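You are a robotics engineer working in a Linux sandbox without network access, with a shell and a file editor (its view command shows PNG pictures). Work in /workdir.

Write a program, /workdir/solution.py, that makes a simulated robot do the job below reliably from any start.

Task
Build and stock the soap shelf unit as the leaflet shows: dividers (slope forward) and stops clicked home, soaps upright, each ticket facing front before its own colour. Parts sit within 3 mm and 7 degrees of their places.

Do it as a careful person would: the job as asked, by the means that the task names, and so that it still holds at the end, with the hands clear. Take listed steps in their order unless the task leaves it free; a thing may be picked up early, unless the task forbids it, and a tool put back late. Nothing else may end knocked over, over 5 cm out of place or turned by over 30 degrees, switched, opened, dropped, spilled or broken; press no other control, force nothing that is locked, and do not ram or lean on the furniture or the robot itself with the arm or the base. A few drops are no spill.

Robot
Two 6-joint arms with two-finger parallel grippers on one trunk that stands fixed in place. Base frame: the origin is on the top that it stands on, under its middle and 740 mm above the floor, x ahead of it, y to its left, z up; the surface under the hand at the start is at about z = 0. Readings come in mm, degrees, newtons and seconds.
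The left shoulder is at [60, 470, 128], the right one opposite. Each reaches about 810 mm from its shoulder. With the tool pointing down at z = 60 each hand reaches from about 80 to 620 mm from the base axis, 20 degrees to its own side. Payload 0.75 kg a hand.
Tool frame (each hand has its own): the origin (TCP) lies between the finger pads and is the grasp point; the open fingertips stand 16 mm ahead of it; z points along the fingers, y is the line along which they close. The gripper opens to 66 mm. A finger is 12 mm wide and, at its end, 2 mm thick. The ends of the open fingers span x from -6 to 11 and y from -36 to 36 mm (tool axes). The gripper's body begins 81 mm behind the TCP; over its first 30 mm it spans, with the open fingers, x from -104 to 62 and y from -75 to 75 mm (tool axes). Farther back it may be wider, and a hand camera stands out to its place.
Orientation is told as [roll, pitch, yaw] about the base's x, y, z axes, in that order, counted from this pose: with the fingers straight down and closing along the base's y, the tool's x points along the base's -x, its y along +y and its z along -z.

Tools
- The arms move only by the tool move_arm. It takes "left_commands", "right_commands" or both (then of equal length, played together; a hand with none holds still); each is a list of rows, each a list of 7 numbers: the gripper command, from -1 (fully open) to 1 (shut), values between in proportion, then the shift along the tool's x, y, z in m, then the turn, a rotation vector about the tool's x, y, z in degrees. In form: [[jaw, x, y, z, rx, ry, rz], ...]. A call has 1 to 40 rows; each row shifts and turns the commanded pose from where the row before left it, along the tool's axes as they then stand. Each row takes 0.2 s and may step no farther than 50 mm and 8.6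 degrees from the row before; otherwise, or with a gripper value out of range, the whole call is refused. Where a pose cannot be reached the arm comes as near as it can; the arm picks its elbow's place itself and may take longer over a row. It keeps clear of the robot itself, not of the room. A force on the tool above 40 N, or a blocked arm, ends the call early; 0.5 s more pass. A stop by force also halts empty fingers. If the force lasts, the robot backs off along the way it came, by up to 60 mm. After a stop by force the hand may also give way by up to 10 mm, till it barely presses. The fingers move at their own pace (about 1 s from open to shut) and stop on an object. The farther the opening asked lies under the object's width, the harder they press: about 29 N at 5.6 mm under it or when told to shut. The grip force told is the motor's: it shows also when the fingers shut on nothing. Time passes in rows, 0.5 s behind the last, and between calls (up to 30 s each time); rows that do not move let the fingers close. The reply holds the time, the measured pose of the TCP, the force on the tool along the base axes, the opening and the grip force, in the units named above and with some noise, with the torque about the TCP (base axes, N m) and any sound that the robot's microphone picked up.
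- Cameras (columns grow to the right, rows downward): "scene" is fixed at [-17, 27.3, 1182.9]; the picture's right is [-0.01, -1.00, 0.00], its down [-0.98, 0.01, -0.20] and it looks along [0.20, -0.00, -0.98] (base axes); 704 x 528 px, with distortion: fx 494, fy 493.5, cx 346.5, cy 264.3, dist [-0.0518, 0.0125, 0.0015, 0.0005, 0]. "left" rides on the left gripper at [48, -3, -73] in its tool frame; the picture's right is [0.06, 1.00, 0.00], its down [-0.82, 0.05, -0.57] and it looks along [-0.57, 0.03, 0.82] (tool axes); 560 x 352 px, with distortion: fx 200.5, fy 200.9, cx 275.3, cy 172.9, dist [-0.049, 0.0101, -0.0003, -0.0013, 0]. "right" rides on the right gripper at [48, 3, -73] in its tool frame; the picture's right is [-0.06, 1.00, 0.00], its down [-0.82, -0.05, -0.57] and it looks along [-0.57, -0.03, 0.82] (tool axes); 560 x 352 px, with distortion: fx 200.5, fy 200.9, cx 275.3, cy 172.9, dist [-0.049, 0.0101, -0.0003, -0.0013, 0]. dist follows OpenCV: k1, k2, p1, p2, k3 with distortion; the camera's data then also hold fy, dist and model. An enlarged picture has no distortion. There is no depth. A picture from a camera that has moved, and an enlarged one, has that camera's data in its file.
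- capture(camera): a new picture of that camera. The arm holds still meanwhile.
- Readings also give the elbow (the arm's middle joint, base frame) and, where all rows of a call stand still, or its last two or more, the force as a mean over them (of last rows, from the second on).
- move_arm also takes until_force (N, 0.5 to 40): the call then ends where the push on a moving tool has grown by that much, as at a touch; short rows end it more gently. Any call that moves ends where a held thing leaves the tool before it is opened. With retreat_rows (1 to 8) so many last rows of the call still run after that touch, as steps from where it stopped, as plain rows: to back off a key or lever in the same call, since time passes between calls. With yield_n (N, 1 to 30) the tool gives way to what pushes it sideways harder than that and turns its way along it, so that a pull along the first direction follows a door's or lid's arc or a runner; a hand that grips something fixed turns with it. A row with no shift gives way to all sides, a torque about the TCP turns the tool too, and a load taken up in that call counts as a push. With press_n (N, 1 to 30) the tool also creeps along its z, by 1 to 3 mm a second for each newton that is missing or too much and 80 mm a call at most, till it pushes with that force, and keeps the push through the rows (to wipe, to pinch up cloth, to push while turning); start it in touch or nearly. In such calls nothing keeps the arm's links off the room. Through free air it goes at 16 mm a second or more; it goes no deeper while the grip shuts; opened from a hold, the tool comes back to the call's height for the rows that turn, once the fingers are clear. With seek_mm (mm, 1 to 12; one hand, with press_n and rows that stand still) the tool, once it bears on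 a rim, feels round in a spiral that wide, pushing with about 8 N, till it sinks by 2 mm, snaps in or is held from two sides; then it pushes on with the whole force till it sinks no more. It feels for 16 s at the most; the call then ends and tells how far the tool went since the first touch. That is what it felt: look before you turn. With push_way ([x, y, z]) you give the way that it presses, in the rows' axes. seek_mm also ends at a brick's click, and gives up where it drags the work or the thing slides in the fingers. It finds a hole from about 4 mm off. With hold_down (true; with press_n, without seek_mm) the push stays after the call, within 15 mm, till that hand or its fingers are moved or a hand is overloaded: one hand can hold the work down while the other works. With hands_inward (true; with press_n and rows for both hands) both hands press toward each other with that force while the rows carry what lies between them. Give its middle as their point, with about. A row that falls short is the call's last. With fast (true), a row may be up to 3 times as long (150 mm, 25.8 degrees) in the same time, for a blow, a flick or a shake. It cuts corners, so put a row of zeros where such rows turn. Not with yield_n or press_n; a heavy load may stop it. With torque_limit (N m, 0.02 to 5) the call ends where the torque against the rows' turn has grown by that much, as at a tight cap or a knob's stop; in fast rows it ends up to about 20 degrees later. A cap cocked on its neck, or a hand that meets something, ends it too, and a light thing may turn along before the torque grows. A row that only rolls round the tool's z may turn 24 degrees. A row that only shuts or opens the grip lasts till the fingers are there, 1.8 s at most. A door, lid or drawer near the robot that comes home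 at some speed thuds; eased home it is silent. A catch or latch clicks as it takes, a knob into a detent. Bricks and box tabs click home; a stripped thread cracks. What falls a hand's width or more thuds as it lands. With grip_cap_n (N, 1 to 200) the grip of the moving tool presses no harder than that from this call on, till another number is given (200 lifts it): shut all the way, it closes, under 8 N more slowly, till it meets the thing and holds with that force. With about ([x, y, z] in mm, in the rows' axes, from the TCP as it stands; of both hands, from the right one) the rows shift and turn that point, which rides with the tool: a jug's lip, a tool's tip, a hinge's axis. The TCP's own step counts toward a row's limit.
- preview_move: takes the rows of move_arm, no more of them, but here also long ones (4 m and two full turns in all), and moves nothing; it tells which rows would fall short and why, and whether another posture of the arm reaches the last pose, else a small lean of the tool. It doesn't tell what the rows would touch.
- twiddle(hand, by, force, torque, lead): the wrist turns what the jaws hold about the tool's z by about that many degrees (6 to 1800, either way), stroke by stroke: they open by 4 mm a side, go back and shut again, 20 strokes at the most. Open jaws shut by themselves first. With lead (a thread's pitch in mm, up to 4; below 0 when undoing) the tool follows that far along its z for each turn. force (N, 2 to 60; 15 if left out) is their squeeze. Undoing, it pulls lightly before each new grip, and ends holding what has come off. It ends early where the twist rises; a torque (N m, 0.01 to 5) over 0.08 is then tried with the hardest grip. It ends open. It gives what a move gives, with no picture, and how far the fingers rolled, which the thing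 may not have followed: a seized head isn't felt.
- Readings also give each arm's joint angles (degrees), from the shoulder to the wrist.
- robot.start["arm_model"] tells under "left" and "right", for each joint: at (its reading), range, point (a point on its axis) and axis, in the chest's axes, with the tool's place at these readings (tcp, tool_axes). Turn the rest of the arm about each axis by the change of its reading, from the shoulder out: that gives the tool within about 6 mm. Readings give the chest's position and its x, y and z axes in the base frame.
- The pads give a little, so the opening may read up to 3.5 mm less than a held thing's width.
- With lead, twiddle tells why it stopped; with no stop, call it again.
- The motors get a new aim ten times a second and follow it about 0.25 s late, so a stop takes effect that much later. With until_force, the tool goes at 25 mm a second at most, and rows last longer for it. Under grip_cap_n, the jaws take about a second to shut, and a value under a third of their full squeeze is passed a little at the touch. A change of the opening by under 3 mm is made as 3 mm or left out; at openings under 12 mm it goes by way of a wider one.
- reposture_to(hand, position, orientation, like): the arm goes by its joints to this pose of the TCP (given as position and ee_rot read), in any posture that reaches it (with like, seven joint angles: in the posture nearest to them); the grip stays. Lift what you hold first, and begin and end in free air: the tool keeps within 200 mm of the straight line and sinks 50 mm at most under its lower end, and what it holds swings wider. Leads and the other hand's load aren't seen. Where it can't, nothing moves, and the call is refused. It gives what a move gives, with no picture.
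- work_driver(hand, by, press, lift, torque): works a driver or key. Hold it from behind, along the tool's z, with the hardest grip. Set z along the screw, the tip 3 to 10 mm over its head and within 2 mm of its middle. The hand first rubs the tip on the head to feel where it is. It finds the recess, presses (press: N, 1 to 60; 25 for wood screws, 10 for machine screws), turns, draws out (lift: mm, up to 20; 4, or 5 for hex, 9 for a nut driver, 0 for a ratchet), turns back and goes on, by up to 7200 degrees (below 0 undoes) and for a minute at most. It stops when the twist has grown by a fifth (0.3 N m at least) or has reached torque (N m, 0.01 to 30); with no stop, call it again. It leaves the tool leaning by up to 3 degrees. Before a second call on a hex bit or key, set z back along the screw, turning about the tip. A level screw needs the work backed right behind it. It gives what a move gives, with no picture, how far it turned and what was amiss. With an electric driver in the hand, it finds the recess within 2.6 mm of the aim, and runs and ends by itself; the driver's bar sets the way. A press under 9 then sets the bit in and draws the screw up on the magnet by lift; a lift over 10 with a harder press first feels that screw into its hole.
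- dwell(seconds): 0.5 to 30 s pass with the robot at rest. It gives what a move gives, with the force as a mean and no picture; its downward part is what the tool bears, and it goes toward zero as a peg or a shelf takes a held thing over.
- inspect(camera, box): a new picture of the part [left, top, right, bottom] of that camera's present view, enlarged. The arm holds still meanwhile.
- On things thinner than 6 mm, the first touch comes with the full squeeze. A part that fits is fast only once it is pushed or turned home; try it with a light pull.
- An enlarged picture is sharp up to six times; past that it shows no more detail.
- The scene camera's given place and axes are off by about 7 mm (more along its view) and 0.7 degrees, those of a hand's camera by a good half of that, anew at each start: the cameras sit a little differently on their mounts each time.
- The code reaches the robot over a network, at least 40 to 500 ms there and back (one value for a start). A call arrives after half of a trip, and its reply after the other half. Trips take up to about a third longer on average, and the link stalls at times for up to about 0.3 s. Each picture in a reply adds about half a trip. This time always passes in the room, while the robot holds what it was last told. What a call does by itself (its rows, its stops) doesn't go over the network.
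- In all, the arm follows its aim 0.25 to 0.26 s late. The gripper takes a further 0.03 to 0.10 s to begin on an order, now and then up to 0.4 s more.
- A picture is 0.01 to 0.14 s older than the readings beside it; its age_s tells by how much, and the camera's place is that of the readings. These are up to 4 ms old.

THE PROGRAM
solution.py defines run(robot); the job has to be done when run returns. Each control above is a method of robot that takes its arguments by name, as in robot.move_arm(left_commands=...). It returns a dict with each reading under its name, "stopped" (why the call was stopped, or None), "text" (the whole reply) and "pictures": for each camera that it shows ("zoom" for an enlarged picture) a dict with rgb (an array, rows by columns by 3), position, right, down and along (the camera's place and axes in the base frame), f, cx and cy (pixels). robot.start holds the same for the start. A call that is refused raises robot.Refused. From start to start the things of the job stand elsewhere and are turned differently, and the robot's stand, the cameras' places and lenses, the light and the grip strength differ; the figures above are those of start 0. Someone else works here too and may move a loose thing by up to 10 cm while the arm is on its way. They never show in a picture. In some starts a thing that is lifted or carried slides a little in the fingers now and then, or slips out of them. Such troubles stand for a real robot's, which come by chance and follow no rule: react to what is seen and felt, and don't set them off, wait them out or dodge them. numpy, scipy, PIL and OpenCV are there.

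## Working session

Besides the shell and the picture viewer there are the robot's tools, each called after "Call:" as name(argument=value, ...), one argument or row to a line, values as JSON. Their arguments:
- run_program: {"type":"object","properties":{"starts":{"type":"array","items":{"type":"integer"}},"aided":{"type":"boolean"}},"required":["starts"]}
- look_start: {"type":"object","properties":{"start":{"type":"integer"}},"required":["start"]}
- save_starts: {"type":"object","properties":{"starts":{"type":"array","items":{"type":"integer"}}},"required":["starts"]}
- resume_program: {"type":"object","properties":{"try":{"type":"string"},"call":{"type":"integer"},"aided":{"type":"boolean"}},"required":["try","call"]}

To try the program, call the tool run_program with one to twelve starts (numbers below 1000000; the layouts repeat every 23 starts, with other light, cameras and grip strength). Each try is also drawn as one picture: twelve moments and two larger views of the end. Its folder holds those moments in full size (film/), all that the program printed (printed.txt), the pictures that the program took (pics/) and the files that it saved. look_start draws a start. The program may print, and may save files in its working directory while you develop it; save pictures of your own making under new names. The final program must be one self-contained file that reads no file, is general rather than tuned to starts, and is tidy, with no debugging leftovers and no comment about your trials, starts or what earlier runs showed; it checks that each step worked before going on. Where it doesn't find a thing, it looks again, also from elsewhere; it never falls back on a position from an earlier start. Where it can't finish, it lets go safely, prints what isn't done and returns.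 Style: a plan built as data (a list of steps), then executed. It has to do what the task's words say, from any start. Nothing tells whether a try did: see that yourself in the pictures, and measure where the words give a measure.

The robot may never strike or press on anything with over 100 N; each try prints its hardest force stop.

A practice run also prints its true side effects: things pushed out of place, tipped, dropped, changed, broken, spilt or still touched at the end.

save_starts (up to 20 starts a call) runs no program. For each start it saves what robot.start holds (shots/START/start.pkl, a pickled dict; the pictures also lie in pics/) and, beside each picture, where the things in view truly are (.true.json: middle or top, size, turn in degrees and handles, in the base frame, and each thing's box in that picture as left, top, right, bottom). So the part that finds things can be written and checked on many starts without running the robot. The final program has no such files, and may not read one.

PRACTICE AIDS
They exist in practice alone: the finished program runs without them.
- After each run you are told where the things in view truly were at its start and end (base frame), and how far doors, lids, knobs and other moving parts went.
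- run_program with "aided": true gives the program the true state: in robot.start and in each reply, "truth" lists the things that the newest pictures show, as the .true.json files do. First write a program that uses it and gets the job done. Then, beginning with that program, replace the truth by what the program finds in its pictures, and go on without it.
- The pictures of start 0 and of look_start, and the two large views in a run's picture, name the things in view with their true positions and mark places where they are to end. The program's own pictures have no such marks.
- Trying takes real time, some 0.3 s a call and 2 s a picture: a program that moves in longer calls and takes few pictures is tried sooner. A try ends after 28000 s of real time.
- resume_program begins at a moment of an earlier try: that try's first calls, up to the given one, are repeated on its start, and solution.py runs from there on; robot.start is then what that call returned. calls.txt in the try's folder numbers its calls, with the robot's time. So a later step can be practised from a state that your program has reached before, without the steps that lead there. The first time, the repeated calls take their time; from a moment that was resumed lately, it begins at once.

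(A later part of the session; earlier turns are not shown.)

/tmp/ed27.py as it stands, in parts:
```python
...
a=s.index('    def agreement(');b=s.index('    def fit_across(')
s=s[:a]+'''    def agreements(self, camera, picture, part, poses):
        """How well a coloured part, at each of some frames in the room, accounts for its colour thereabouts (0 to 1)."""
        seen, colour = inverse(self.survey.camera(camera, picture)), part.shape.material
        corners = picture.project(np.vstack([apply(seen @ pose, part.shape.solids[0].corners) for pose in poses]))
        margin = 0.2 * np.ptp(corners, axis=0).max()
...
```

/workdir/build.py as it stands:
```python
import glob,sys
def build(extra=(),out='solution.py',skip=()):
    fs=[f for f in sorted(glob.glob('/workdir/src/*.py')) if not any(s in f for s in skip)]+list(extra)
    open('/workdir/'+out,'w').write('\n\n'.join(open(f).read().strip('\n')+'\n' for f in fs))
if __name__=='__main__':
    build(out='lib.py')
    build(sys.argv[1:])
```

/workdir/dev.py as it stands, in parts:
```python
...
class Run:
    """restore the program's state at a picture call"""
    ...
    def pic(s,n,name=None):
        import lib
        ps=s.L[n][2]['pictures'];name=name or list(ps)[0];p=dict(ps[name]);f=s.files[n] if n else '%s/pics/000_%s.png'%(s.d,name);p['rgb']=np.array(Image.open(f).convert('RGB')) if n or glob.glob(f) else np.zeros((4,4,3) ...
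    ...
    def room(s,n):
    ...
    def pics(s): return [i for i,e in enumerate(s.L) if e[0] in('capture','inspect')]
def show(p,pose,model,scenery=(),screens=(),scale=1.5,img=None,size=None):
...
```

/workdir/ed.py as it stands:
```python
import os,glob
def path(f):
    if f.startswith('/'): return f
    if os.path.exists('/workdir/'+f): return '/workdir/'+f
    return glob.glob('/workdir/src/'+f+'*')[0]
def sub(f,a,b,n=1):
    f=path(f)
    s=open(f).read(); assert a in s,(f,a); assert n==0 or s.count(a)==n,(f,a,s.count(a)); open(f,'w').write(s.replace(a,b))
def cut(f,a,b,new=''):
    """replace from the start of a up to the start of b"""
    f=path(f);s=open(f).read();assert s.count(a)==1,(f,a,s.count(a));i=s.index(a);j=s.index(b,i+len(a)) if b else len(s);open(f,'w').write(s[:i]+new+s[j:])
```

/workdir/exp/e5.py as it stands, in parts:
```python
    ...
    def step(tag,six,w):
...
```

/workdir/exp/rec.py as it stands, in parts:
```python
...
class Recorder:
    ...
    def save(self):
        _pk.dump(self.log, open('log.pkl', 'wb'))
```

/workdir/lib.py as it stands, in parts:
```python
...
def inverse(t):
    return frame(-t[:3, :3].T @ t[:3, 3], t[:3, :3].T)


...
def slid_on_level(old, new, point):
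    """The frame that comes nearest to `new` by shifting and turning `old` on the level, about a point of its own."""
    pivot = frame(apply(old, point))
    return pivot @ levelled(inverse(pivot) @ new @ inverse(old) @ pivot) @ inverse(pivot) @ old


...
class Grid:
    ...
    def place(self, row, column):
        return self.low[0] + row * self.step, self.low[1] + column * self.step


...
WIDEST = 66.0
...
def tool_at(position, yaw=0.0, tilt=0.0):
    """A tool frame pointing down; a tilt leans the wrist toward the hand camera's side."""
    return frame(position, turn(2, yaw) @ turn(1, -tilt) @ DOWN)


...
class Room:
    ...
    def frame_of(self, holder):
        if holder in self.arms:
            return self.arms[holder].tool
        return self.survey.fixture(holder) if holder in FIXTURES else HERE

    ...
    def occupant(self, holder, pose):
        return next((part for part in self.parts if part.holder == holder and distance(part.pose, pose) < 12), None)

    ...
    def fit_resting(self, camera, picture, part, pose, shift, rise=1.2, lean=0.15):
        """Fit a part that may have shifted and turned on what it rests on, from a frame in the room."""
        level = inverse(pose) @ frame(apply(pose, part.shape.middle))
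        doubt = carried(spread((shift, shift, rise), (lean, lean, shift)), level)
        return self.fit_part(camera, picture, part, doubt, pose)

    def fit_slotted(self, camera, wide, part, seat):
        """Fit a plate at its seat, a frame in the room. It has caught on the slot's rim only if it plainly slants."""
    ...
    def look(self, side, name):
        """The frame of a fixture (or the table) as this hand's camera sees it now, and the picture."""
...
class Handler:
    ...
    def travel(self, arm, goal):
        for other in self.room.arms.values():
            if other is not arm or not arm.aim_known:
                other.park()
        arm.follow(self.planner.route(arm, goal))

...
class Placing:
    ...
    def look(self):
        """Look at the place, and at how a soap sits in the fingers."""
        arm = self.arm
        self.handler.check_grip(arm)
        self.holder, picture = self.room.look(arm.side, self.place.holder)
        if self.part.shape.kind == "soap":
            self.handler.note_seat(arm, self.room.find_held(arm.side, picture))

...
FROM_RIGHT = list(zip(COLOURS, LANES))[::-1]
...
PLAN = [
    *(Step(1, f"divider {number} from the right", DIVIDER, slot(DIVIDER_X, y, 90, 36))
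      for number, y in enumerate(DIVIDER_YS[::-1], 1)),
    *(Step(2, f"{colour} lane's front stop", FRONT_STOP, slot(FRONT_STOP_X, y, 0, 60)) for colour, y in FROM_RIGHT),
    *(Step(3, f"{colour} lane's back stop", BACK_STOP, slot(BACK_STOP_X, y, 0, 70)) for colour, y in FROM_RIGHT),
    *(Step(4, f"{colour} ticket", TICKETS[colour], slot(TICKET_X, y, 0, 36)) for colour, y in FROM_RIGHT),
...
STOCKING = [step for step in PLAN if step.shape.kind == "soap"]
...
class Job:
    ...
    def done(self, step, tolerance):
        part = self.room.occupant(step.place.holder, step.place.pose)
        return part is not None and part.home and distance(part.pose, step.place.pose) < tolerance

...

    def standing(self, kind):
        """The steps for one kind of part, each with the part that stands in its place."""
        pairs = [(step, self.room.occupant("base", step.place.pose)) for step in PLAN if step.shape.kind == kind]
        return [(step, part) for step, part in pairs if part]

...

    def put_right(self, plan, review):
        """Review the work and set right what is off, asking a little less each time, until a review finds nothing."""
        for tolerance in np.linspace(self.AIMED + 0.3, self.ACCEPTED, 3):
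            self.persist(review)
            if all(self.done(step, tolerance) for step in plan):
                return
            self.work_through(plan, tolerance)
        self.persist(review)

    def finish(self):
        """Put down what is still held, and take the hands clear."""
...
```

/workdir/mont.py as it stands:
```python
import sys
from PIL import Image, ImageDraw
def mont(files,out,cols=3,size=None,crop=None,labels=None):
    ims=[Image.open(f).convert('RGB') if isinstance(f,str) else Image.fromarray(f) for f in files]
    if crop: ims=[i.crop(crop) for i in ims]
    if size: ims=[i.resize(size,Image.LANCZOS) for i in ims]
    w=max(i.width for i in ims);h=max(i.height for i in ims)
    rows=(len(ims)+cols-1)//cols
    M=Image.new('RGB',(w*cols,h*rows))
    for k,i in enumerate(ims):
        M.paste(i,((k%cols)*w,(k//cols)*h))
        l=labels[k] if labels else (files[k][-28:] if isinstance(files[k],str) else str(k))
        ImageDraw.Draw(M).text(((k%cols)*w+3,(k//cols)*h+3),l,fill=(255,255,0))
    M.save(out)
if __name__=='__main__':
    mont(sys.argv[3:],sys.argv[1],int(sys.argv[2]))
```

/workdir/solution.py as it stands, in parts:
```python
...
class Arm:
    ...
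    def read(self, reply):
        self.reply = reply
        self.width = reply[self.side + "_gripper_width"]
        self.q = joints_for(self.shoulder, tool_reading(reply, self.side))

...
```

```bash
cd /workdir && cp -r src /tmp/src_run39 && python3 - <<'E'
from ed import sub,cut
cut('k_job','    def standing(','    def put_right(','''    def lane_views(self, kind, x, z):
        """Look along each lane in turn with an open hand, from some way behind the base's middle and above it.
        Gives each of its parts of a kind, with its seat, the hand, the base's frame as seen, and the picture."""
        middle = self.room.frame_of("base")[:3, 3]
        arm = self.room.arms["left" if middle[1] > 30 else "right"]
        arm.opening = WIDEST
        for _, y in FROM_RIGHT:
            self.handler.travel(arm, tool_at(middle + (x, y, z)))
            base, picture = self.room.look(arm.side, "base")
            for seat in (step.place.pose for step in PLAN if step.shape.kind == kind):
                if seat[1, 3] == y and (part := self.room.occupant("base", seat)):
                    yield part, seat, arm.side, base, picture

    def review_tickets(self):
        """See from the front how each ticket stands, since no click tells of it."""
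        for part, seat, side, base, picture in self.lane_views("ticket", -140, 130):
            fit = self.room.fit_slotted(side, picture, part, base @ seat)
            part.home = fit.share > 0.4
            part.pose = inverse(base) @ fit.pose if part.home else seat

    def review_soaps(self):
        """Measure the soaps from straight above, where their sides do not show."""
        for part, _, side, base, picture in self.lane_views("soap", 30, 145):
            fit = self.room.fit_resting(side, picture, part, base @ part.pose, 1.5, rise=0.3)
            if fit.share > 0.45:
                part.pose = slid_on_level(part.pose, inverse(base) @ fit.pose, part.shape.middle)

''')
sub('k_job','Look along each lane in turn with an open hand, from some way behind the base\'s middle and above it.','Look at each lane in turn with an open hand, which stands at x and z from the base\'s middle.')
E
cat > exp/rev_only.py <<'E'
def body(job):
    job.put_right(STOCKING, job.review_soaps)
    job.finish()
    print([step.name for step in PLAN if not job.done(step, job.ALLOWED)])
E
python3 - <<'E'
import pickle
L=pickle.load(open('/workdir/runs/039_start116/log.pkl','rb'))
print([(n,L[n][0]) for n in range(592,598)],[ (p[0],p[3]) for p in L[594][3]['parts']][-6:] if L[594][3] else None)
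E
python3 mkresume.py 039_start116 594 exp/rev_only.py; awk 'length>120' src/*.py
```

```text
[(592, 'move_arm'), (593, 'move_arm'), (594, 'capture'), (595, 'move_arm'), (596, 'capture'), (597, 'move_arm')] [('Sgreen', True), ('Sgreen', True), ('Spink', True), ('Spink', True), ('Sorange', True), ('Sorange', True)]
```

Call:
resume_program(
  try="039_start116",
  call=594,
)

```text
start 116: the program ran to its end; ended at 895 s after 7 calls; force stops 0; side effects: none; picture: runs/040_start116/film.png
truly, at the start (base frame, mm): green price ticket middle [145.0, 277.0, 23.0], turned -99.0 degrees; green soap carton middle [372.0, -155.0, 42.0], turned -152.0 degrees; green soap carton middle [272.0, -240.0, 42.0], turned 15.0 degrees; pink price ticket middle [135.0, 213.0, 23.0], turned -99.0 degrees; pink soap carton middle [350.0, -274.0, 42.0], turned -23.0 degrees; pink soap carton middle [271.0, -327.0, 42.0], turned 103.0 degrees; orange price ticket middle [154.0, 340.0, 23.0], turned -99.0 degrees; orange soap carton middle [155.0, 89.0, 42.0], turned -106.0 degrees; orange soap carton middle [87.0, 9.0, 42.0], turned 77.0 degrees; divider middle [273.0, 257.0, 35.0], turned 171.0 degrees; divider middle [309.0, 251.0, 35.0], turned 171.0 degrees; divider middle [344.0, 246.0, 35.0], turned 171.0 degrees; divider middle [380.0, 240.0, 35.0], turned 171.0 degrees; front stop middle [194.0, 334.0, 23.0], turned -99.0 degrees; back stop middle [241.0, 326.0, 36.0], turned -99.0 degrees; front stop middle [184.0, 270.0, 23.0], turned -99.0 degrees
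truly, at the end (base frame, mm): green price ticket middle [226.0, 64.0, 26.0], turned -90.0 degrees; green soap carton middle [271.0, 65.0, 60.0], turned -90.0 degrees; green soap carton middle [299.0, 65.0, 60.0], turned 91.0 degrees; pink price ticket middle [226.0, 0.0, 26.0], turned -90.0 degrees; pink soap carton middle [271.0, 0.0, 60.0], turned 90.0 degrees; pink soap carton middle [299.0, -1.0, 60.0], turned 90.0 degrees; orange price ticket middle [226.0, -64.0, 26.0], turned -90.0 degrees; orange soap carton middle [271.0, -63.0, 60.0], turned -90.0 degrees; orange soap carton middle [299.0, -63.0, 60.0], turned 91.0 degrees; divider middle [292.0, -96.0, 38.0], turned -90.0 degrees; divider middle [292.0, -32.0, 38.0], turned -90.0 degrees; divider middle [292.0, 32.0, 38.0], turned -90.0 degrees; divider middle [292.0, 96.0, 38.0], turned -90.0 degrees; front stop middle [255.0, 64.0, 26.0], turned -90.0 degrees; front stop middle [255.0, 0.0, 26.0], turned -90.0 degrees; front stop middle [255.0, -64.0, 26.0], turned -90.0 degrees
[]
```

```bash
cd /workdir && cat runs/040_start116/log.txt | cut -c1-230; python3 - <<'E'
from dev import *
r=Run('040_start116')
Image.fromarray(np.hstack([r.pic(n)['rgb'][0:220,110:450] for n in r.pics()])).save('/tmp/v.png')
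E
```

```text
   1   883   travel [ 1.  -1.3 -0.7 -0.2 -0.1  0.1]
   2   883   fit right base [ 0.2 -0.1  0.   0.  -0.3 -0.1] 732 0.65
   2   883   part soap [ 0.  -0.3  0.4  0.   0.   0.1] 104 1.00 1.00 
   2   883   part soap [ 0.3  0.   0.2  0.   0.  -0.3] 108 0.87 0.76 
   3   886   travel [ 0.5  0.4 -0.8  0.   0.  -0.3]
   4   886   fit right base [ 0.6  0.2  0.1  0.  -0.2  0.1] 802 0.62
   4   886   part soap [ 1.8 -0.9  0.2  0.   0.  -0.6] 70 0.75 0.72 
   4   886   part soap [-0.1 -1.1  0.1  0.   0.  -0.5] 96 0.76 0.62 
   5   889   travel [-0.1 -0.4 -1.1 -8.8  4.  -0.3]
   6   889   fit right base [ 0.6  0.1  0.1  0.  -0.2  0.2] 790 0.74
   6   889   part soap [0.1 0.1 0.3 0.  0.  0.2] 92 1.00 1.00 
   6   889   part soap [ 0.  -0.3  0.   0.   0.   0.1] 108 0.93 0.81 
   6   889 REVIEW [('fo', 0.0, 0.6, 0.0, 1), ('fg', 0.4, 1.4, 0.0, 1), ('fp', 0.1, 0.7, 0.0, 1), ('bo', 0.1, 0.5, 0.0, 1), ('bg', -0.0, 1.0, 0.0, 1), ('bp', -0.1, -1.1, 0.0, 1)]
   7   895 END real 11 cpu 2
```

View /tmp/v.png

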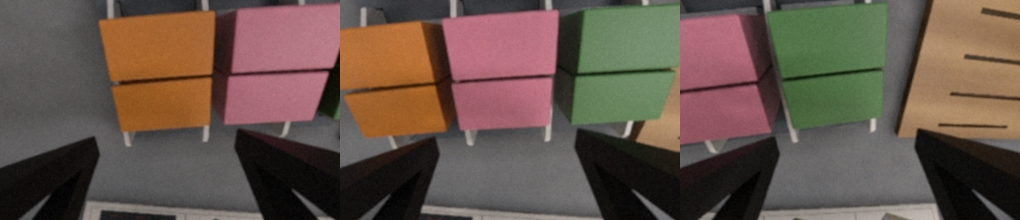

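```bash
cd /workdir && python3 build.py && python3 - <<'E'
import ast,re,collections
s=open('solution.py').read();t=ast.parse(s)
defs=[n.name for n in ast.walk(t) if isinstance(n,(ast.FunctionDef,ast.ClassDef))]
defs+=[x.id for n in t.body if isinstance(n,ast.Assign) for tg in n.targets for x in ast.walk(tg) if isinstance(x,ast.Name)]
defs+=[x.id for c in t.body if isinstance(c,ast.ClassDef) for n in c.body if isinstance(n,ast.Assign) for tg in n.targets for x in ast.walk(tg) if isinstance(x,ast.Name)]
defs+=[(a.asname or a.name) for n in t.body if isinstance(n,(ast.Import,ast.ImportFrom)) for a in n.names]
C=collections.Counter(re.findall(r'\w+',s))
print('unused',[d for d in defs if C[d]<2 and not d.startswith('__')])
print(len(s.split('\n')),max(map(len,s.split('\n'))))
print([l for l in s.split('\n') if re.search(r'open\(|pickle|truth|say\(|print\(|start \d|run \d|TODO|debug',l)])
E
sed -n 1,32p solution.py; grep -n "^ *#" solution.py | grep -v -- "-----" | cut -c1-150; cp solution.py /tmp/solution_final2.py
```

```text
unused []
2226 120
['        print(f"Stopped early: {trouble}.")', '    print(f"Not done: {\', \'.join(undone)}." if undone else "The unit is built and stocked.")']
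"""Builds and stocks the soap shelf unit.

PLAN lists the leaflet's steps as data and Job works through them. For each step the planner chooses a hand, a grip
and, where one hand does not reach both the part and its place, a halt in between. The arms are soft and their readings
are off, so every grip and every insertion is led by fitting the known shapes of the things to a hand camera's picture.
"""
import collections
import contextlib
import functools
import itertools
import math
from dataclasses import dataclass, replace

import cv2
import numpy as np
from scipy.spatial import ConvexHull
from scipy.spatial.transform import Rotation


# ---------------------------------------------------------------- geometry (mm, degrees)

def turn(axis, degrees):
    """Rotation matrix about the coordinate axis 0, 1 or 2."""
    c, s = math.cos(math.radians(degrees)), math.sin(math.radians(degrees))
    i, j = (axis + 1) % 3, (axis + 2) % 3
    m = np.eye(3)
    m[i, i], m[i, j], m[j, i], m[j, j] = c, -s, s, c
    return m


def frame(position=(0, 0, 0), rotation=None):
    t = np.eye(4)
250:# Rough tones (log brightness against the table, warm, green) of each material's top and side.
374:# The base's frame lies on the table under its middle, x toward its back, y to the left.
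386:# The rack's frame lies on the table under its middle ticket, x toward the dividers.
398:# The hand in the tool's frame: one finger with the grip shut, and the body behind the fingers.
783:# A soap stands, lies on its face or lies on its side.
915:    # Each joint's lead in degrees: for its way, for its way times its load, for its load, and a constant.
1557:    # Leaned away from its camera, the hand sees no side of what it holds.
2008:# The slots fill from the right, so that a free one is left in which a part can change hands.
2009:# The middle soaps come last, so that only they have to be gripped between neighbours.
2024:# The soaps leave the fingers no room at the tickets, so what is built is reviewed before it is stocked.
```

Call:
run_program(
  starts=[125,126,127,128,129,130,131,132,133,134,135,143],
)

```text
start 125: the program ran to its end; ended at 1073 s after 671 calls; force stops 0; side effects: none; picture: runs/041_start125/film.png
truly, at the start (base frame, mm): green price ticket middle [169.0, 204.0, 23.0], turned -85.0 degrees; green soap carton middle [208.0, -451.0, 42.0], turned 80.0 degrees; green soap carton middle [229.0, -317.0, 42.0], turned 170.0 degrees; pink price ticket middle [174.0, 140.0, 23.0], turned -85.0 degrees; pink soap carton middle [125.0, -25.0, 42.0], turned 41.0 degrees; pink soap carton middle [113.0, -203.0, 42.0], turned 32.0 degrees; orange price ticket middle [164.0, 267.0, 23.0], turned -85.0 degrees; orange soap carton middle [65.0, -298.0, 42.0], turned -123.0 degrees; orange soap carton middle [437.0, -216.0, 42.0], turned -111.0 degrees; divider middle [299.0, 214.0, 35.0], turned -175.0 degrees; divider middle [334.0, 217.0, 35.0], turned -175.0 degrees; divider middle [370.0, 220.0, 35.0], turned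 -175.0 degrees; divider middle [406.0, 223.0, 35.0], turned -175.0 degrees; front stop middle [204.0, 271.0, 23.0], turned -85.0 degrees; back stop middle [251.0, 275.0, 36.0], turned -85.0 degrees; front stop middle [209.0, 207.0, 23.0], turned -85.0 degrees
truly, at the end (base frame, mm): green price ticket middle [226.0, 14.0, 26.0], turned -90.0 degrees; green soap carton middle [299.0, 15.0, 60.0], turned 91.0 degrees; green soap carton middle [271.0, 14.0, 60.0], turned 90.0 degrees; pink price ticket middle [226.0, -50.0, 26.0], turned -90.0 degrees; pink soap carton middle [300.0, -49.0, 60.0], turned -89.0 degrees; pink soap carton middle [270.0, -50.0, 60.0], turned 90.0 degrees; orange price ticket middle [226.0, -114.0, 26.0], turned -90.0 degrees; orange soap carton middle [300.0, -113.0, 60.0], turned 90.0 degrees; orange soap carton middle [270.0, -115.0, 60.0], turned -91.0 degrees; divider middle [291.0, -146.0, 38.0], turned -90.0 degrees; divider middle [292.0, -82.0, 38.0], turned -90.0 degrees; divider middle [292.0, -18.0, 38.0], turned -90.0 degrees; divider middle [292.0, 46.0, 38.0], turned -90.0 degrees; front stop middle [255.0, 14.0, 26.0], turned -90.0 degrees; back stop middle [323.0, 14.0, 39.0], turned -90.0 degrees; front stop middle [255.0, -50.0, 26.0], turned -90.0 degrees
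The unit is built and stocked.

start 126: the program ran to its end; ended at 1008 s after 617 calls; force stops 0; side effects: none; picture: runs/041_start126/film.png
truly, at the start (base frame, mm): green price ticket middle [218.0, 184.0, 23.0], turned -85.0 degrees; green soap carton middle [52.0, -231.0, 42.0], turned 9.0 degrees; green soap carton middle [269.0, -221.0, 42.0], turned -99.0 degrees; pink price ticket middle [224.0, 120.0, 23.0], turned -85.0 degrees; pink soap carton middle [323.0, -217.0, 42.0], turned -97.0 degrees; pink soap carton middle [413.0, -26.0, 42.0], turned -137.0 degrees; orange price ticket middle [212.0, 248.0, 23.0], turned -85.0 degrees; orange soap carton middle [397.0, -296.0, 42.0], turned 62.0 degrees; orange soap carton middle [49.0, -115.0, 42.0], turned -65.0 degrees; divider middle [347.0, 196.0, 35.0], turned -175.0 degrees; divider middle [383.0, 199.0, 35.0], turned -175.0 degrees; divider middle [419.0, 202.0, 35.0], turned -175.0 degrees; divider middle [455.0, 206.0, 35.0], turned -175.0 degrees; front stop middle [252.0, 251.0, 23.0], turned -85.0 degrees; back stop middle [299.0, 256.0, 36.0], turned -85.0 degrees; front stop middle [258.0, 187.0, 23.0], turned -85.0 degrees
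truly, at the end (base frame, mm): green price ticket middle [226.0, 14.0, 26.0], turned -90.0 degrees; green soap carton middle [271.0, 15.0, 60.0], turned -90.0 degrees; green soap carton middle [299.0, 15.0, 60.0], turned -90.0 degrees; pink price ticket middle [226.0, -50.0, 26.0], turned -90.0 degrees; pink soap carton middle [271.0, -50.0, 60.0], turned -90.0 degrees; pink soap carton middle [300.0, -50.0, 60.0], turned 90.0 degrees; orange price ticket middle [226.0, -114.0, 26.0], turned -90.0 degrees; orange soap carton middle [271.0, -114.0, 60.0], turned 90.0 degrees; orange soap carton middle [300.0, -114.0, 60.0], turned -90.0 degrees; divider middle [292.0, -146.0, 38.0], turned -90.0 degrees; divider middle [292.0, -82.0, 38.0], turned -90.0 degrees; divider middle [292.0, -18.0, 38.0], turned -90.0 degrees; divider middle [292.0, 46.0, 38.0], turned -90.0 degrees; front stop middle [255.0, 14.0, 26.0], turned -90.0 degrees; back stop middle [323.0, 14.0, 39.0], turned -90.0 degrees; front stop middle [255.0, -50.0, 26.0], turned -90.0 degrees
The unit is built and stocked.

start 127: the program ran to its end; ended at 1063 s after 645 calls; force stops 0; side effects: none; picture: runs/041_start127/film.png
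truly, at the start (base frame, mm): green price ticket middle [206.0, 180.0, 23.0], turned -81.0 degrees; green soap carton middle [158.0, -71.0, 42.0], turned 175.0 degrees; green soap carton middle [457.0, -211.0, 42.0], turned -51.0 degrees; pink price ticket middle [215.0, 117.0, 23.0], turned -81.0 degrees; pink soap carton middle [448.0, -291.0, 42.0], turned -16.0 degrees; pink soap carton middle [251.0, -332.0, 42.0], turned 153.0 degrees; orange price ticket middle [196.0, 243.0, 23.0], turned -81.0 degrees; orange soap carton middle [78.0, -147.0, 42.0], turned 158.0 degrees; orange soap carton middle [370.0, -449.0, 42.0], turned -38.0 degrees; divider middle [334.0, 200.0, 35.0], turned -171.0 degrees; divider middle [370.0, 205.0, 35.0], turned -171.0 degrees; divider middle [405.0, 210.0, 35.0], turned -171.0 degrees; divider middle [441.0, 216.0, 35.0], turned -171.0 degrees; front stop middle [236.0, 249.0, 23.0], turned -81.0 degrees; back stop middle [283.0, 256.0, 36.0], turned -81.0 degrees; front stop middle [245.0, 186.0, 23.0], turned -81.0 degrees
truly, at the end (base frame, mm): green price ticket middle [226.0, 14.0, 26.0], turned -90.0 degrees; green soap carton middle [299.0, 15.0, 60.0], turned -90.0 degrees; green soap carton middle [271.0, 14.0, 60.0], turned -90.0 degrees; pink price ticket middle [226.0, -50.0, 26.0], turned -90.0 degrees; pink soap carton middle [271.0, -50.0, 60.0], turned 90.0 degrees; pink soap carton middle [300.0, -50.0, 60.0], turned 90.0 degrees; orange price ticket middle [226.0, -114.0, 26.0], turned -90.0 degrees; orange soap carton middle [271.0, -114.0, 60.0], turned 90.0 degrees; orange soap carton middle [300.0, -115.0, 60.0], turned -90.0 degrees; divider middle [292.0, -146.0, 38.0], turned -90.0 degrees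; divider middle [292.0, -82.0, 38.0], turned -90.0 degrees; divider middle [292.0, -18.0, 38.0], turned -90.0 degrees; divider middle [292.0, 46.0, 38.0], turned -90.0 degrees; front stop middle [255.0, 14.0, 26.0], turned -90.0 degrees; front stop middle [255.0, -50.0, 26.0], turned -90.0 degrees; back stop middle [323.0, -50.0, 39.0], turned -90.0 degrees
The unit is built and stocked.

start 128: the program ran to its end; ended at 2936 s after 2221 calls; force stops 3, the hardest at 45 N; side effects: none; picture: runs/041_start128/film.png
truly, at the start (base frame, mm): green price ticket middle [230.0, 127.0, 23.0], turned -84.0 degrees; green soap carton middle [407.0, -386.0, 42.0], turned -163.0 degrees; green soap carton middle [416.0, -159.0, 42.0], turned -49.0 degrees; pink price ticket middle [236.0, 64.0, 23.0], turned -84.0 degrees; pink soap carton middle [168.0, -265.0, 42.0], turned -171.0 degrees; pink soap carton middle [420.0, -34.0, 42.0], turned -142.0 degrees; orange price ticket middle [223.0, 191.0, 23.0], turned -84.0 degrees; orange soap carton middle [300.0, -266.0, 42.0], turned -84.0 degrees; orange soap carton middle [262.0, -416.0, 42.0], turned 111.0 degrees; divider middle [359.0, 141.0, 35.0], turned -174.0 degrees; divider middle [395.0, 144.0, 35.0], turned -174.0 degrees; divider middle [431.0, 148.0, 35.0], turned -174.0 degrees; divider middle [467.0, 152.0, 35.0], turned -174.0 degrees; front stop middle [263.0, 195.0, 23.0], turned -84.0 degrees; back stop middle [310.0, 200.0, 36.0], turned -84.0 degrees; front stop middle [270.0, 131.0, 23.0], turned -84.0 degrees
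truly, at the end (base frame, mm): green price ticket middle [229.0, 127.0, 23.0], turned -84.0 degrees; green soap carton middle [407.0, -386.0, 42.0], turned -163.0 degrees; green soap carton middle [416.0, -159.0, 42.0], turned -49.0 degrees; pink price ticket middle [236.0, 64.0, 23.0], turned -84.0 degrees; pink soap carton middle [168.0, -266.0, 42.0], turned -171.0 degrees; pink soap carton middle [420.0, -34.0, 42.0], turned -142.0 degrees; orange price ticket middle [223.0, 191.0, 23.0], turned -84.0 degrees; orange soap carton middle [300.0, -272.0, 42.0], turned -84.0 degrees; orange soap carton middle [262.0, -416.0, 42.0], turned 111.0 degrees; divider middle [270.0, -230.0, 117.0], turned -88.0 degrees; divider middle [70.0, -205.0, 2.0], turned 84.0 degrees; divider middle [430.0, 148.0, 35.0], turned -174.0 degrees; divider middle [466.0, 152.0, 35.0], turned -174.0 degrees; front stop middle [262.0, 195.0, 23.0], turned -84.0 degrees; back stop middle [309.0, 200.0, 36.0], turned -84.0 degrees; front stop middle [269.0, 131.0, 23.0], turned -84.0 degrees
Stopped early: divider 2 from the right: the base was not found.
Not done: divider 2 from the right, divider 3 from the right, divider 4 from the right, orange lane's front stop, pink lane's front stop, green lane's front stop, orange lane's back stop, pink lane's back stop, green lane's back stop, orange ticket, pink ticket, green ticket, front orange soap, front green soap, front pink soap, back orange soap, back green soap, back pink soap.

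start 129: the program ran to its end; ended at 1321 s after 721 calls; force stops 0; side effects: none; picture: runs/041_start129/film.png
truly, at the start (base frame, mm): green price ticket middle [192.0, 165.0, 23.0], turned -96.0 degrees; green soap carton middle [126.0, -45.0, 42.0], turned -29.0 degrees; green soap carton middle [307.0, -456.0, 42.0], turned 32.0 degrees; pink price ticket middle [186.0, 101.0, 23.0], turned -96.0 degrees; pink soap carton middle [359.0, -377.0, 42.0], turned 105.0 degrees; pink soap carton middle [463.0, -252.0, 42.0], turned -114.0 degrees; orange price ticket middle [199.0, 229.0, 23.0], turned -96.0 degrees; orange soap carton middle [188.0, -298.0, 42.0], turned 60.0 degrees; orange soap carton middle [439.0, -171.0, 42.0], turned 145.0 degrees; divider middle [322.0, 152.0, 35.0], turned 174.0 degrees; divider middle [357.0, 148.0, 35.0], turned 174.0 degrees; divider middle [393.0, 145.0, 35.0], turned 174.0 degrees; divider middle [429.0, 141.0, 35.0], turned 174.0 degrees; front stop middle [239.0, 225.0, 23.0], turned -96.0 degrees; back stop middle [286.0, 220.0, 36.0], turned -96.0 degrees; front stop middle [232.0, 161.0, 23.0], turned -96.0 degrees
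truly, at the end (base frame, mm): green price ticket middle [226.0, -36.0, 26.0], turned -90.0 degrees; green soap carton middle [270.0, -36.0, 60.0], turned -90.0 degrees; green soap carton middle [298.0, -36.0, 60.0], turned 90.0 degrees; pink price ticket middle [226.0, -100.0, 26.0], turned -90.0 degrees; pink soap carton middle [270.0, -101.0, 60.0], turned 90.0 degrees; pink soap carton middle [299.0, -101.0, 60.0], turned 90.0 degrees; orange price ticket middle [226.0, -164.0, 26.0], turned -90.0 degrees; orange soap carton middle [299.0, -165.0, 60.0], turned 89.0 degrees; orange soap carton middle [271.0, -164.0, 60.0], turned 90.0 degrees; divider middle [292.0, -196.0, 38.0], turned -90.0 degrees; divider middle [292.0, -132.0, 38.0], turned -90.0 degrees; divider middle [292.0, -68.0, 38.0], turned -90.0 degrees; divider middle [292.0, -4.0, 38.0], turned -90.0 degrees; front stop middle [255.0, -36.0, 26.0], turned -90.0 degrees; back stop middle [323.0, -36.0, 39.0], turned -90.0 degrees; front stop middle [255.0, -100.0, 26.0], turned -90.0 degrees
The unit is built and stocked.

start 130: the program ran to its end; ended at 64 s after 50 calls; force stops 0; side effects: none; picture: runs/041_start130/film.png
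truly, at the start (base frame, mm): green price ticket middle [237.0, 201.0, 23.0], turned -88.0 degrees; green soap carton middle [310.0, -251.0, 42.0], turned 115.0 degrees; green soap carton middle [468.0, -266.0, 42.0], turned -68.0 degrees; pink price ticket middle [239.0, 137.0, 23.0], turned -88.0 degrees; pink soap carton middle [407.0, 42.0, 42.0], turned -173.0 degrees; pink soap carton middle [411.0, -283.0, 42.0], turned -89.0 degrees; orange price ticket middle [235.0, 265.0, 23.0], turned -88.0 degrees; orange soap carton middle [124.0, -156.0, 42.0], turned 175.0 degrees; orange soap carton middle [61.0, -292.0, 42.0], turned -94.0 degrees; divider middle [367.0, 205.0, 35.0], turned -178.0 degrees; divider middle [403.0, 206.0, 35.0], turned -178.0 degrees; divider middle [439.0, 207.0, 35.0], turned -178.0 degrees; divider middle [475.0, 209.0, 35.0], turned -178.0 degrees; front stop middle [275.0, 266.0, 23.0], turned -88.0 degrees; back stop middle [323.0, 268.0, 36.0], turned -88.0 degrees; front stop middle [277.0, 202.0, 23.0], turned -88.0 degrees
truly, at the end (base frame, mm): green price ticket middle [237.0, 201.0, 23.0], turned -88.0 degrees; green soap carton middle [310.0, -251.0, 42.0], turned 115.0 degrees; green soap carton middle [468.0, -266.0, 42.0], turned -68.0 degrees; pink price ticket middle [239.0, 137.0, 23.0], turned -88.0 degrees; pink soap carton middle [407.0, 42.0, 42.0], turned -173.0 degrees; pink soap carton middle [411.0, -283.0, 42.0], turned -89.0 degrees; orange price ticket middle [235.0, 265.0, 23.0], turned -88.0 degrees; orange soap carton middle [124.0, -156.0, 42.0], turned 175.0 degrees; orange soap carton middle [61.0, -292.0, 42.0], turned -94.0 degrees; divider middle [367.0, 205.0, 35.0], turned -178.0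 degrees; divider middle [403.0, 206.0, 35.0], turned -178.0 degrees; divider middle [439.0, 207.0, 35.0], turned -178.0 degrees; divider middle [475.0, 209.0, 35.0], turned -178.0 degrees; front stop middle [275.0, 266.0, 23.0], turned -88.0 degrees; back stop middle [323.0, 268.0, 36.0], turned -88.0 degrees; front stop middle [277.0, 202.0, 23.0], turned -88.0 degrees
Stopped early: the base is not where it was.
Not done: divider 1 from the right, divider 2 from the right, divider 3 from the right, divider 4 from the right, orange lane's front stop, pink lane's front stop, green lane's front stop, orange lane's back stop, pink lane's back stop, green lane's back stop, orange ticket, pink ticket, green ticket, front orange soap, front green soap, front pink soap, back orange soap, back green soap, back pink soap.

start 131: the program ran to its end; ended at 1015 s after 690 calls; force stops 0; side effects: none; picture: runs/041_start131/film.png
truly, at the start (base frame, mm): green price ticket middle [198.0, 177.0, 23.0], turned -89.0 degrees; green soap carton middle [414.0, -130.0, 42.0], turned -55.0 degrees; green soap carton middle [54.0, -131.0, 42.0], turned -154.0 degrees; pink price ticket middle [199.0, 113.0, 23.0], turned -89.0 degrees; pink soap carton middle [415.0, -35.0, 42.0], turned -41.0 degrees; pink soap carton middle [179.0, -290.0, 42.0], turned -141.0 degrees; orange price ticket middle [197.0, 241.0, 23.0], turned -89.0 degrees; orange soap carton middle [270.0, -268.0, 42.0], turned 117.0 degrees; orange soap carton middle [400.0, -282.0, 42.0], turned -108.0 degrees; divider middle [328.0, 179.0, 35.0], turned -179.0 degrees; divider middle [364.0, 180.0, 35.0], turned -179.0 degrees; divider middle [400.0, 180.0, 35.0], turned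 -179.0 degrees; divider middle [436.0, 181.0, 35.0], turned -179.0 degrees; front stop middle [237.0, 241.0, 23.0], turned -89.0 degrees; back stop middle [284.0, 242.0, 36.0], turned -89.0 degrees; front stop middle [238.0, 177.0, 23.0], turned -89.0 degrees
truly, at the end (base frame, mm): green price ticket middle [226.0, 14.0, 26.0], turned -90.0 degrees; green soap carton middle [271.0, 15.0, 60.0], turned -90.0 degrees; green soap carton middle [300.0, 14.0, 60.0], turned -90.0 degrees; pink price ticket middle [226.0, -50.0, 26.0], turned -90.0 degrees; pink soap carton middle [300.0, -51.0, 60.0], turned -90.0 degrees; pink soap carton middle [271.0, -50.0, 60.0], turned -90.0 degrees; orange price ticket middle [227.0, -114.0, 26.0], turned -90.0 degrees; orange soap carton middle [271.0, -115.0, 60.0], turned 90.0 degrees; orange soap carton middle [300.0, -115.0, 60.0], turned -90.0 degrees; divider middle [292.0, -146.0, 38.0], turned -90.0 degrees; divider middle [292.0, -82.0, 38.0], turned -90.0 degrees; divider middle [292.0, -18.0, 38.0], turned -90.0 degrees; divider middle [292.0, 46.0, 38.0], turned -90.0 degrees; front stop middle [255.0, 14.0, 26.0], turned -90.0 degrees; back stop middle [323.0, 14.0, 39.0], turned -90.0 degrees; front stop middle [255.0, -50.0, 26.0], turned -90.0 degrees
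The unit is built and stocked.

start 132: the program ran to its end; ended at 1134 s after 716 calls; force stops 0; side effects: none; picture: runs/041_start132/film.png
truly, at the start (base frame, mm): green price ticket middle [233.0, 210.0, 23.0], turned -97.0 degrees; green soap carton middle [125.0, 35.0, 42.0], turned 126.0 degrees; green soap carton middle [138.0, -121.0, 42.0], turned -51.0 degrees; pink price ticket middle [225.0, 147.0, 23.0], turned -97.0 degrees; pink soap carton middle [426.0, -168.0, 42.0], turned 1.0 degrees; pink soap carton middle [158.0, -215.0, 42.0], turned 5.0 degrees; orange price ticket middle [241.0, 274.0, 23.0], turned -97.0 degrees; orange soap carton middle [379.0, -249.0, 42.0], turned 157.0 degrees; orange soap carton middle [425.0, -339.0, 42.0], turned -121.0 degrees; divider middle [362.0, 194.0, 35.0], turned 173.0 degrees; divider middle [398.0, 189.0, 35.0], turned 173.0 degrees; divider middle [433.0, 184.0, 35.0], turned 173.0 degrees; divider middle [469.0, 180.0, 35.0], turned 173.0 degrees; front stop middle [281.0, 268.0, 23.0], turned -97.0 degrees; back stop middle [328.0, 262.0, 36.0], turned -97.0 degrees; front stop middle [273.0, 205.0, 23.0], turned -97.0 degrees
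truly, at the end (base frame, mm): green price ticket middle [226.0, 14.0, 26.0], turned -90.0 degrees; green soap carton middle [299.0, 14.0, 60.0], turned 90.0 degrees; green soap carton middle [271.0, 14.0, 60.0], turned -90.0 degrees; pink price ticket middle [226.0, -50.0, 26.0], turned -90.0 degrees; pink soap carton middle [271.0, -49.0, 60.0], turned 90.0 degrees; pink soap carton middle [300.0, -50.0, 60.0], turned -90.0 degrees; orange price ticket middle [227.0, -114.0, 26.0], turned -90.0 degrees; orange soap carton middle [271.0, -114.0, 60.0], turned 90.0 degrees; orange soap carton middle [300.0, -114.0, 60.0], turned -90.0 degrees; divider middle [292.0, -146.0, 38.0], turned -90.0 degrees; divider middle [292.0, -18.0, 38.0], turned -90.0 degrees; divider middle [292.0, -82.0, 38.0], turned -90.0 degrees; divider middle [292.0, 46.0, 38.0], turned -90.0 degrees; front stop middle [255.0, 14.0, 26.0], turned -90.0 degrees; back stop middle [323.0, 14.0, 39.0], turned -90.0 degrees; front stop middle [255.0, -50.0, 26.0], turned -90.0 degrees
The unit is built and stocked.

start 133: the program ran to its end; ended at 1015 s after 676 calls; force stops 0; side effects: none; picture: runs/041_start133/film.png
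truly, at the start (base frame, mm): green price ticket middle [132.0, 193.0, 23.0], turned -83.0 degrees; green soap carton middle [406.0, -48.0, 42.0], turned 129.0 degrees; green soap carton middle [383.0, -260.0, 42.0], turned 118.0 degrees; pink price ticket middle [140.0, 129.0, 23.0], turned -83.0 degrees; pink soap carton middle [474.0, -296.0, 42.0], turned 125.0 degrees; pink soap carton middle [75.0, -179.0, 42.0], turned -49.0 degrees; orange price ticket middle [125.0, 256.0, 23.0], turned -83.0 degrees; orange soap carton middle [330.0, -454.0, 42.0], turned 111.0 degrees; orange soap carton middle [449.0, -150.0, 42.0], turned -12.0 degrees; divider middle [262.0, 208.0, 35.0], turned -173.0 degrees; divider middle [297.0, 212.0, 35.0], turned -173.0 degrees; divider middle [333.0, 216.0, 35.0], turned -173.0 degrees; divider middle [369.0, 220.0, 35.0], turned -173.0 degrees; front stop middle [165.0, 261.0, 23.0], turned -83.0 degrees; back stop middle [212.0, 266.0, 36.0], turned -83.0 degrees; front stop middle [172.0, 197.0, 23.0], turned -83.0 degrees
truly, at the end (base frame, mm): green price ticket middle [226.0, 14.0, 26.0], turned -90.0 degrees; green soap carton middle [298.0, 14.0, 60.0], turned 90.0 degrees; green soap carton middle [271.0, 14.0, 60.0], turned 90.0 degrees; pink price ticket middle [225.0, -50.0, 26.0], turned -90.0 degrees; pink soap carton middle [300.0, -50.0, 60.0], turned 90.0 degrees; pink soap carton middle [271.0, -49.0, 60.0], turned -90.0 degrees; orange price ticket middle [226.0, -114.0, 26.0], turned -90.0 degrees; orange soap carton middle [272.0, -114.0, 60.0], turned 90.0 degrees; orange soap carton middle [299.0, -114.0, 60.0], turned -90.0 degrees; divider middle [292.0, -146.0, 38.0], turned -90.0 degrees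; divider middle [292.0, -82.0, 38.0], turned -90.0 degrees; divider middle [292.0, -18.0, 38.0], turned -90.0 degrees; divider middle [292.0, 46.0, 38.0], turned -90.0 degrees; front stop middle [255.0, 14.0, 26.0], turned -90.0 degrees; back stop middle [323.0, 14.0, 39.0], turned -90.0 degrees; front stop middle [255.0, -50.0, 26.0], turned -90.0 degrees
The unit is built and stocked.

start 134: the program ran to its end; ended at 948 s after 685 calls; force stops 0; side effects: none; picture: runs/041_start134/film.png
truly, at the start (base frame, mm): green price ticket middle [143.0, 255.0, 23.0], turned -89.0 degrees; green soap carton middle [247.0, -368.0, 42.0], turned 110.0 degrees; green soap carton middle [283.0, -180.0, 42.0], turned -83.0 degrees; pink price ticket middle [144.0, 191.0, 23.0], turned -89.0 degrees; pink soap carton middle [125.0, 3.0, 42.0], turned 2.0 degrees; pink soap carton middle [245.0, -255.0, 42.0], turned -31.0 degrees; orange price ticket middle [142.0, 319.0, 23.0], turned -89.0 degrees; orange soap carton middle [445.0, 15.0, 42.0], turned -60.0 degrees; orange soap carton middle [450.0, -199.0, 42.0], turned -133.0 degrees; divider middle [273.0, 257.0, 35.0], turned -179.0 degrees; divider middle [309.0, 258.0, 35.0], turned -179.0 degrees; divider middle [345.0, 259.0, 35.0], turned -179.0 degrees; divider middle [381.0, 259.0, 35.0], turned -179.0 degrees; front stop middle [182.0, 320.0, 23.0], turned -89.0 degrees; back stop middle [230.0, 321.0, 36.0], turned -89.0 degrees; front stop middle [183.0, 256.0, 23.0], turned -89.0 degrees
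truly, at the end (base frame, mm): green price ticket middle [226.0, 64.0, 26.0], turned -90.0 degrees; green soap carton middle [298.0, 65.0, 60.0], turned -90.0 degrees; green soap carton middle [271.0, 63.0, 60.0], turned -90.0 degrees; pink price ticket middle [226.0, 0.0, 26.0], turned -90.0 degrees; pink soap carton middle [300.0, 2.0, 60.0], turned -90.0 degrees; pink soap carton middle [271.0, -1.0, 60.0], turned 90.0 degrees; orange price ticket middle [227.0, -64.0, 26.0], turned -90.0 degrees; orange soap carton middle [300.0, -65.0, 60.0], turned 90.0 degrees; orange soap carton middle [271.0, -64.0, 60.0], turned -90.0 degrees; divider middle [292.0, -96.0, 38.0], turned -90.0 degrees; divider middle [292.0, -32.0, 38.0], turned -90.0 degrees; divider middle [292.0, 32.0, 38.0], turned -90.0 degrees; divider middle [292.0, 96.0, 38.0], turned -90.0 degrees; front stop middle [255.0, 64.0, 26.0], turned -90.0 degrees; front stop middle [255.0, 0.0, 26.0], turned -90.0 degrees; front stop middle [255.0, -64.0, 26.0], turned -90.0 degrees
The unit is built and stocked.

start 135: the program ran to its end; ended at 1326 s after 778 calls; force stops 0; side effects: none; picture: runs/041_start135/film.png
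truly, at the start (base frame, mm): green price ticket middle [131.0, 177.0, 23.0], turned -94.0 degrees; green soap carton middle [433.0, -36.0, 42.0], turned -29.0 degrees; green soap carton middle [296.0, -483.0, 42.0], turned 29.0 degrees; pink price ticket middle [126.0, 113.0, 23.0], turned -94.0 degrees; pink soap carton middle [252.0, -389.0, 42.0], turned -67.0 degrees; pink soap carton middle [150.0, -174.0, 42.0], turned 93.0 degrees; orange price ticket middle [135.0, 241.0, 23.0], turned -94.0 degrees; orange soap carton middle [192.0, -306.0, 42.0], turned 17.0 degrees; orange soap carton middle [466.0, -205.0, 42.0], turned -154.0 degrees; divider middle [260.0, 168.0, 35.0], turned 176.0 degrees; divider middle [296.0, 165.0, 35.0], turned 176.0 degrees; divider middle [332.0, 163.0, 35.0], turned 176.0 degrees; divider middle [368.0, 160.0, 35.0], turned 176.0 degrees; front stop middle [175.0, 238.0, 23.0], turned -94.0 degrees; back stop middle [223.0, 235.0, 36.0], turned -94.0 degrees; front stop middle [171.0, 174.0, 23.0], turned -94.0 degrees
truly, at the end (base frame, mm): green price ticket middle [226.0, -36.0, 26.0], turned -90.0 degrees; green soap carton middle [476.0, 6.0, 14.0], turned -86.0 degrees; green soap carton middle [271.0, -37.0, 60.0], turned 90.0 degrees; pink price ticket middle [226.0, -100.0, 26.0], turned -90.0 degrees; pink soap carton middle [300.0, -100.0, 60.0], turned -90.0 degrees; pink soap carton middle [270.0, -101.0, 60.0], turned 90.0 degrees; orange price ticket middle [226.0, -164.0, 26.0], turned -90.0 degrees; orange soap carton middle [271.0, -164.0, 60.0], turned -90.0 degrees; orange soap carton middle [300.0, -165.0, 60.0], turned 90.0 degrees; divider middle [292.0, -196.0, 38.0], turned -90.0 degrees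; divider middle [292.0, -132.0, 38.0], turned -90.0 degrees; divider middle [292.0, -68.0, 38.0], turned -90.0 degrees; divider middle [292.0, -4.0, 38.0], turned -90.0 degrees; front stop middle [255.0, -36.0, 26.0], turned -90.0 degrees; back stop middle [323.0, -36.0, 39.0], turned -90.0 degrees; front stop middle [255.0, -100.0, 26.0], turned -90.0 degrees
Stopped early: back green soap: no hand reaches both the part and its place.
Not done: back green soap.

start 143: the program ran to its end; ended at 1400 s after 715 calls; force stops 0; side effects: none; picture: runs/041_start143/film.png
truly, at the start (base frame, mm): green price ticket middle [155.0, 255.0, 23.0], turned -87.0 degrees; green soap carton middle [433.0, -110.0, 42.0], turned 81.0 degrees; green soap carton middle [420.0, -194.0, 42.0], turned -174.0 degrees; pink price ticket middle [159.0, 191.0, 23.0], turned -87.0 degrees; pink soap carton middle [120.0, -11.0, 42.0], turned 113.0 degrees; pink soap carton middle [335.0, -236.0, 42.0], turned 178.0 degrees; orange price ticket middle [152.0, 319.0, 23.0], turned -87.0 degrees; orange soap carton middle [248.0, -243.0, 42.0], turned -134.0 degrees; orange soap carton middle [351.0, -376.0, 42.0], turned -130.0 degrees; divider middle [285.0, 263.0, 35.0], turned -177.0 degrees; divider middle [321.0, 265.0, 35.0], turned -177.0 degrees; divider middle [357.0, 267.0, 35.0], turned -177.0 degrees; divider middle [393.0, 269.0, 35.0], turned -177.0 degrees; front stop middle [192.0, 321.0, 23.0], turned -87.0 degrees; back stop middle [239.0, 324.0, 36.0], turned -87.0 degrees; front stop middle [195.0, 258.0, 23.0], turned -87.0 degrees
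truly, at the end (base frame, mm): green price ticket middle [222.0, 77.0, 26.0], turned -90.0 degrees; green soap carton middle [267.0, 77.0, 60.0], turned 89.0 degrees; green soap carton middle [456.0, 42.0, 14.0], turned 2.0 degrees; pink price ticket middle [221.0, 13.0, 26.0], turned -90.0 degrees; pink soap carton middle [295.0, 13.0, 60.0], turned 90.0 degrees; pink soap carton middle [266.0, 13.0, 60.0], turned -90.0 degrees; orange price ticket middle [220.0, -50.0, 26.0], turned -90.0 degrees; orange soap carton middle [293.0, -52.0, 60.0], turned -90.0 degrees; orange soap carton middle [265.0, -52.0, 60.0], turned -91.0 degrees; divider middle [286.0, -83.0, 38.0], turned -90.0 degrees; divider middle [287.0, -19.0, 38.0], turned -90.0 degrees; divider middle [287.0, 45.0, 38.0], turned -90.0 degrees; divider middle [288.0, 109.0, 38.0], turned -90.0 degrees; front stop middle [251.0, 77.0, 26.0], turned -91.0 degrees; back stop middle [319.0, 76.0, 39.0], turned -90.0 degrees; front stop middle [250.0, 13.0, 26.0], turned -90.0 degrees
Stopped early: back green soap: no hand reaches both the part and its place.
Not done: back green soap.
```

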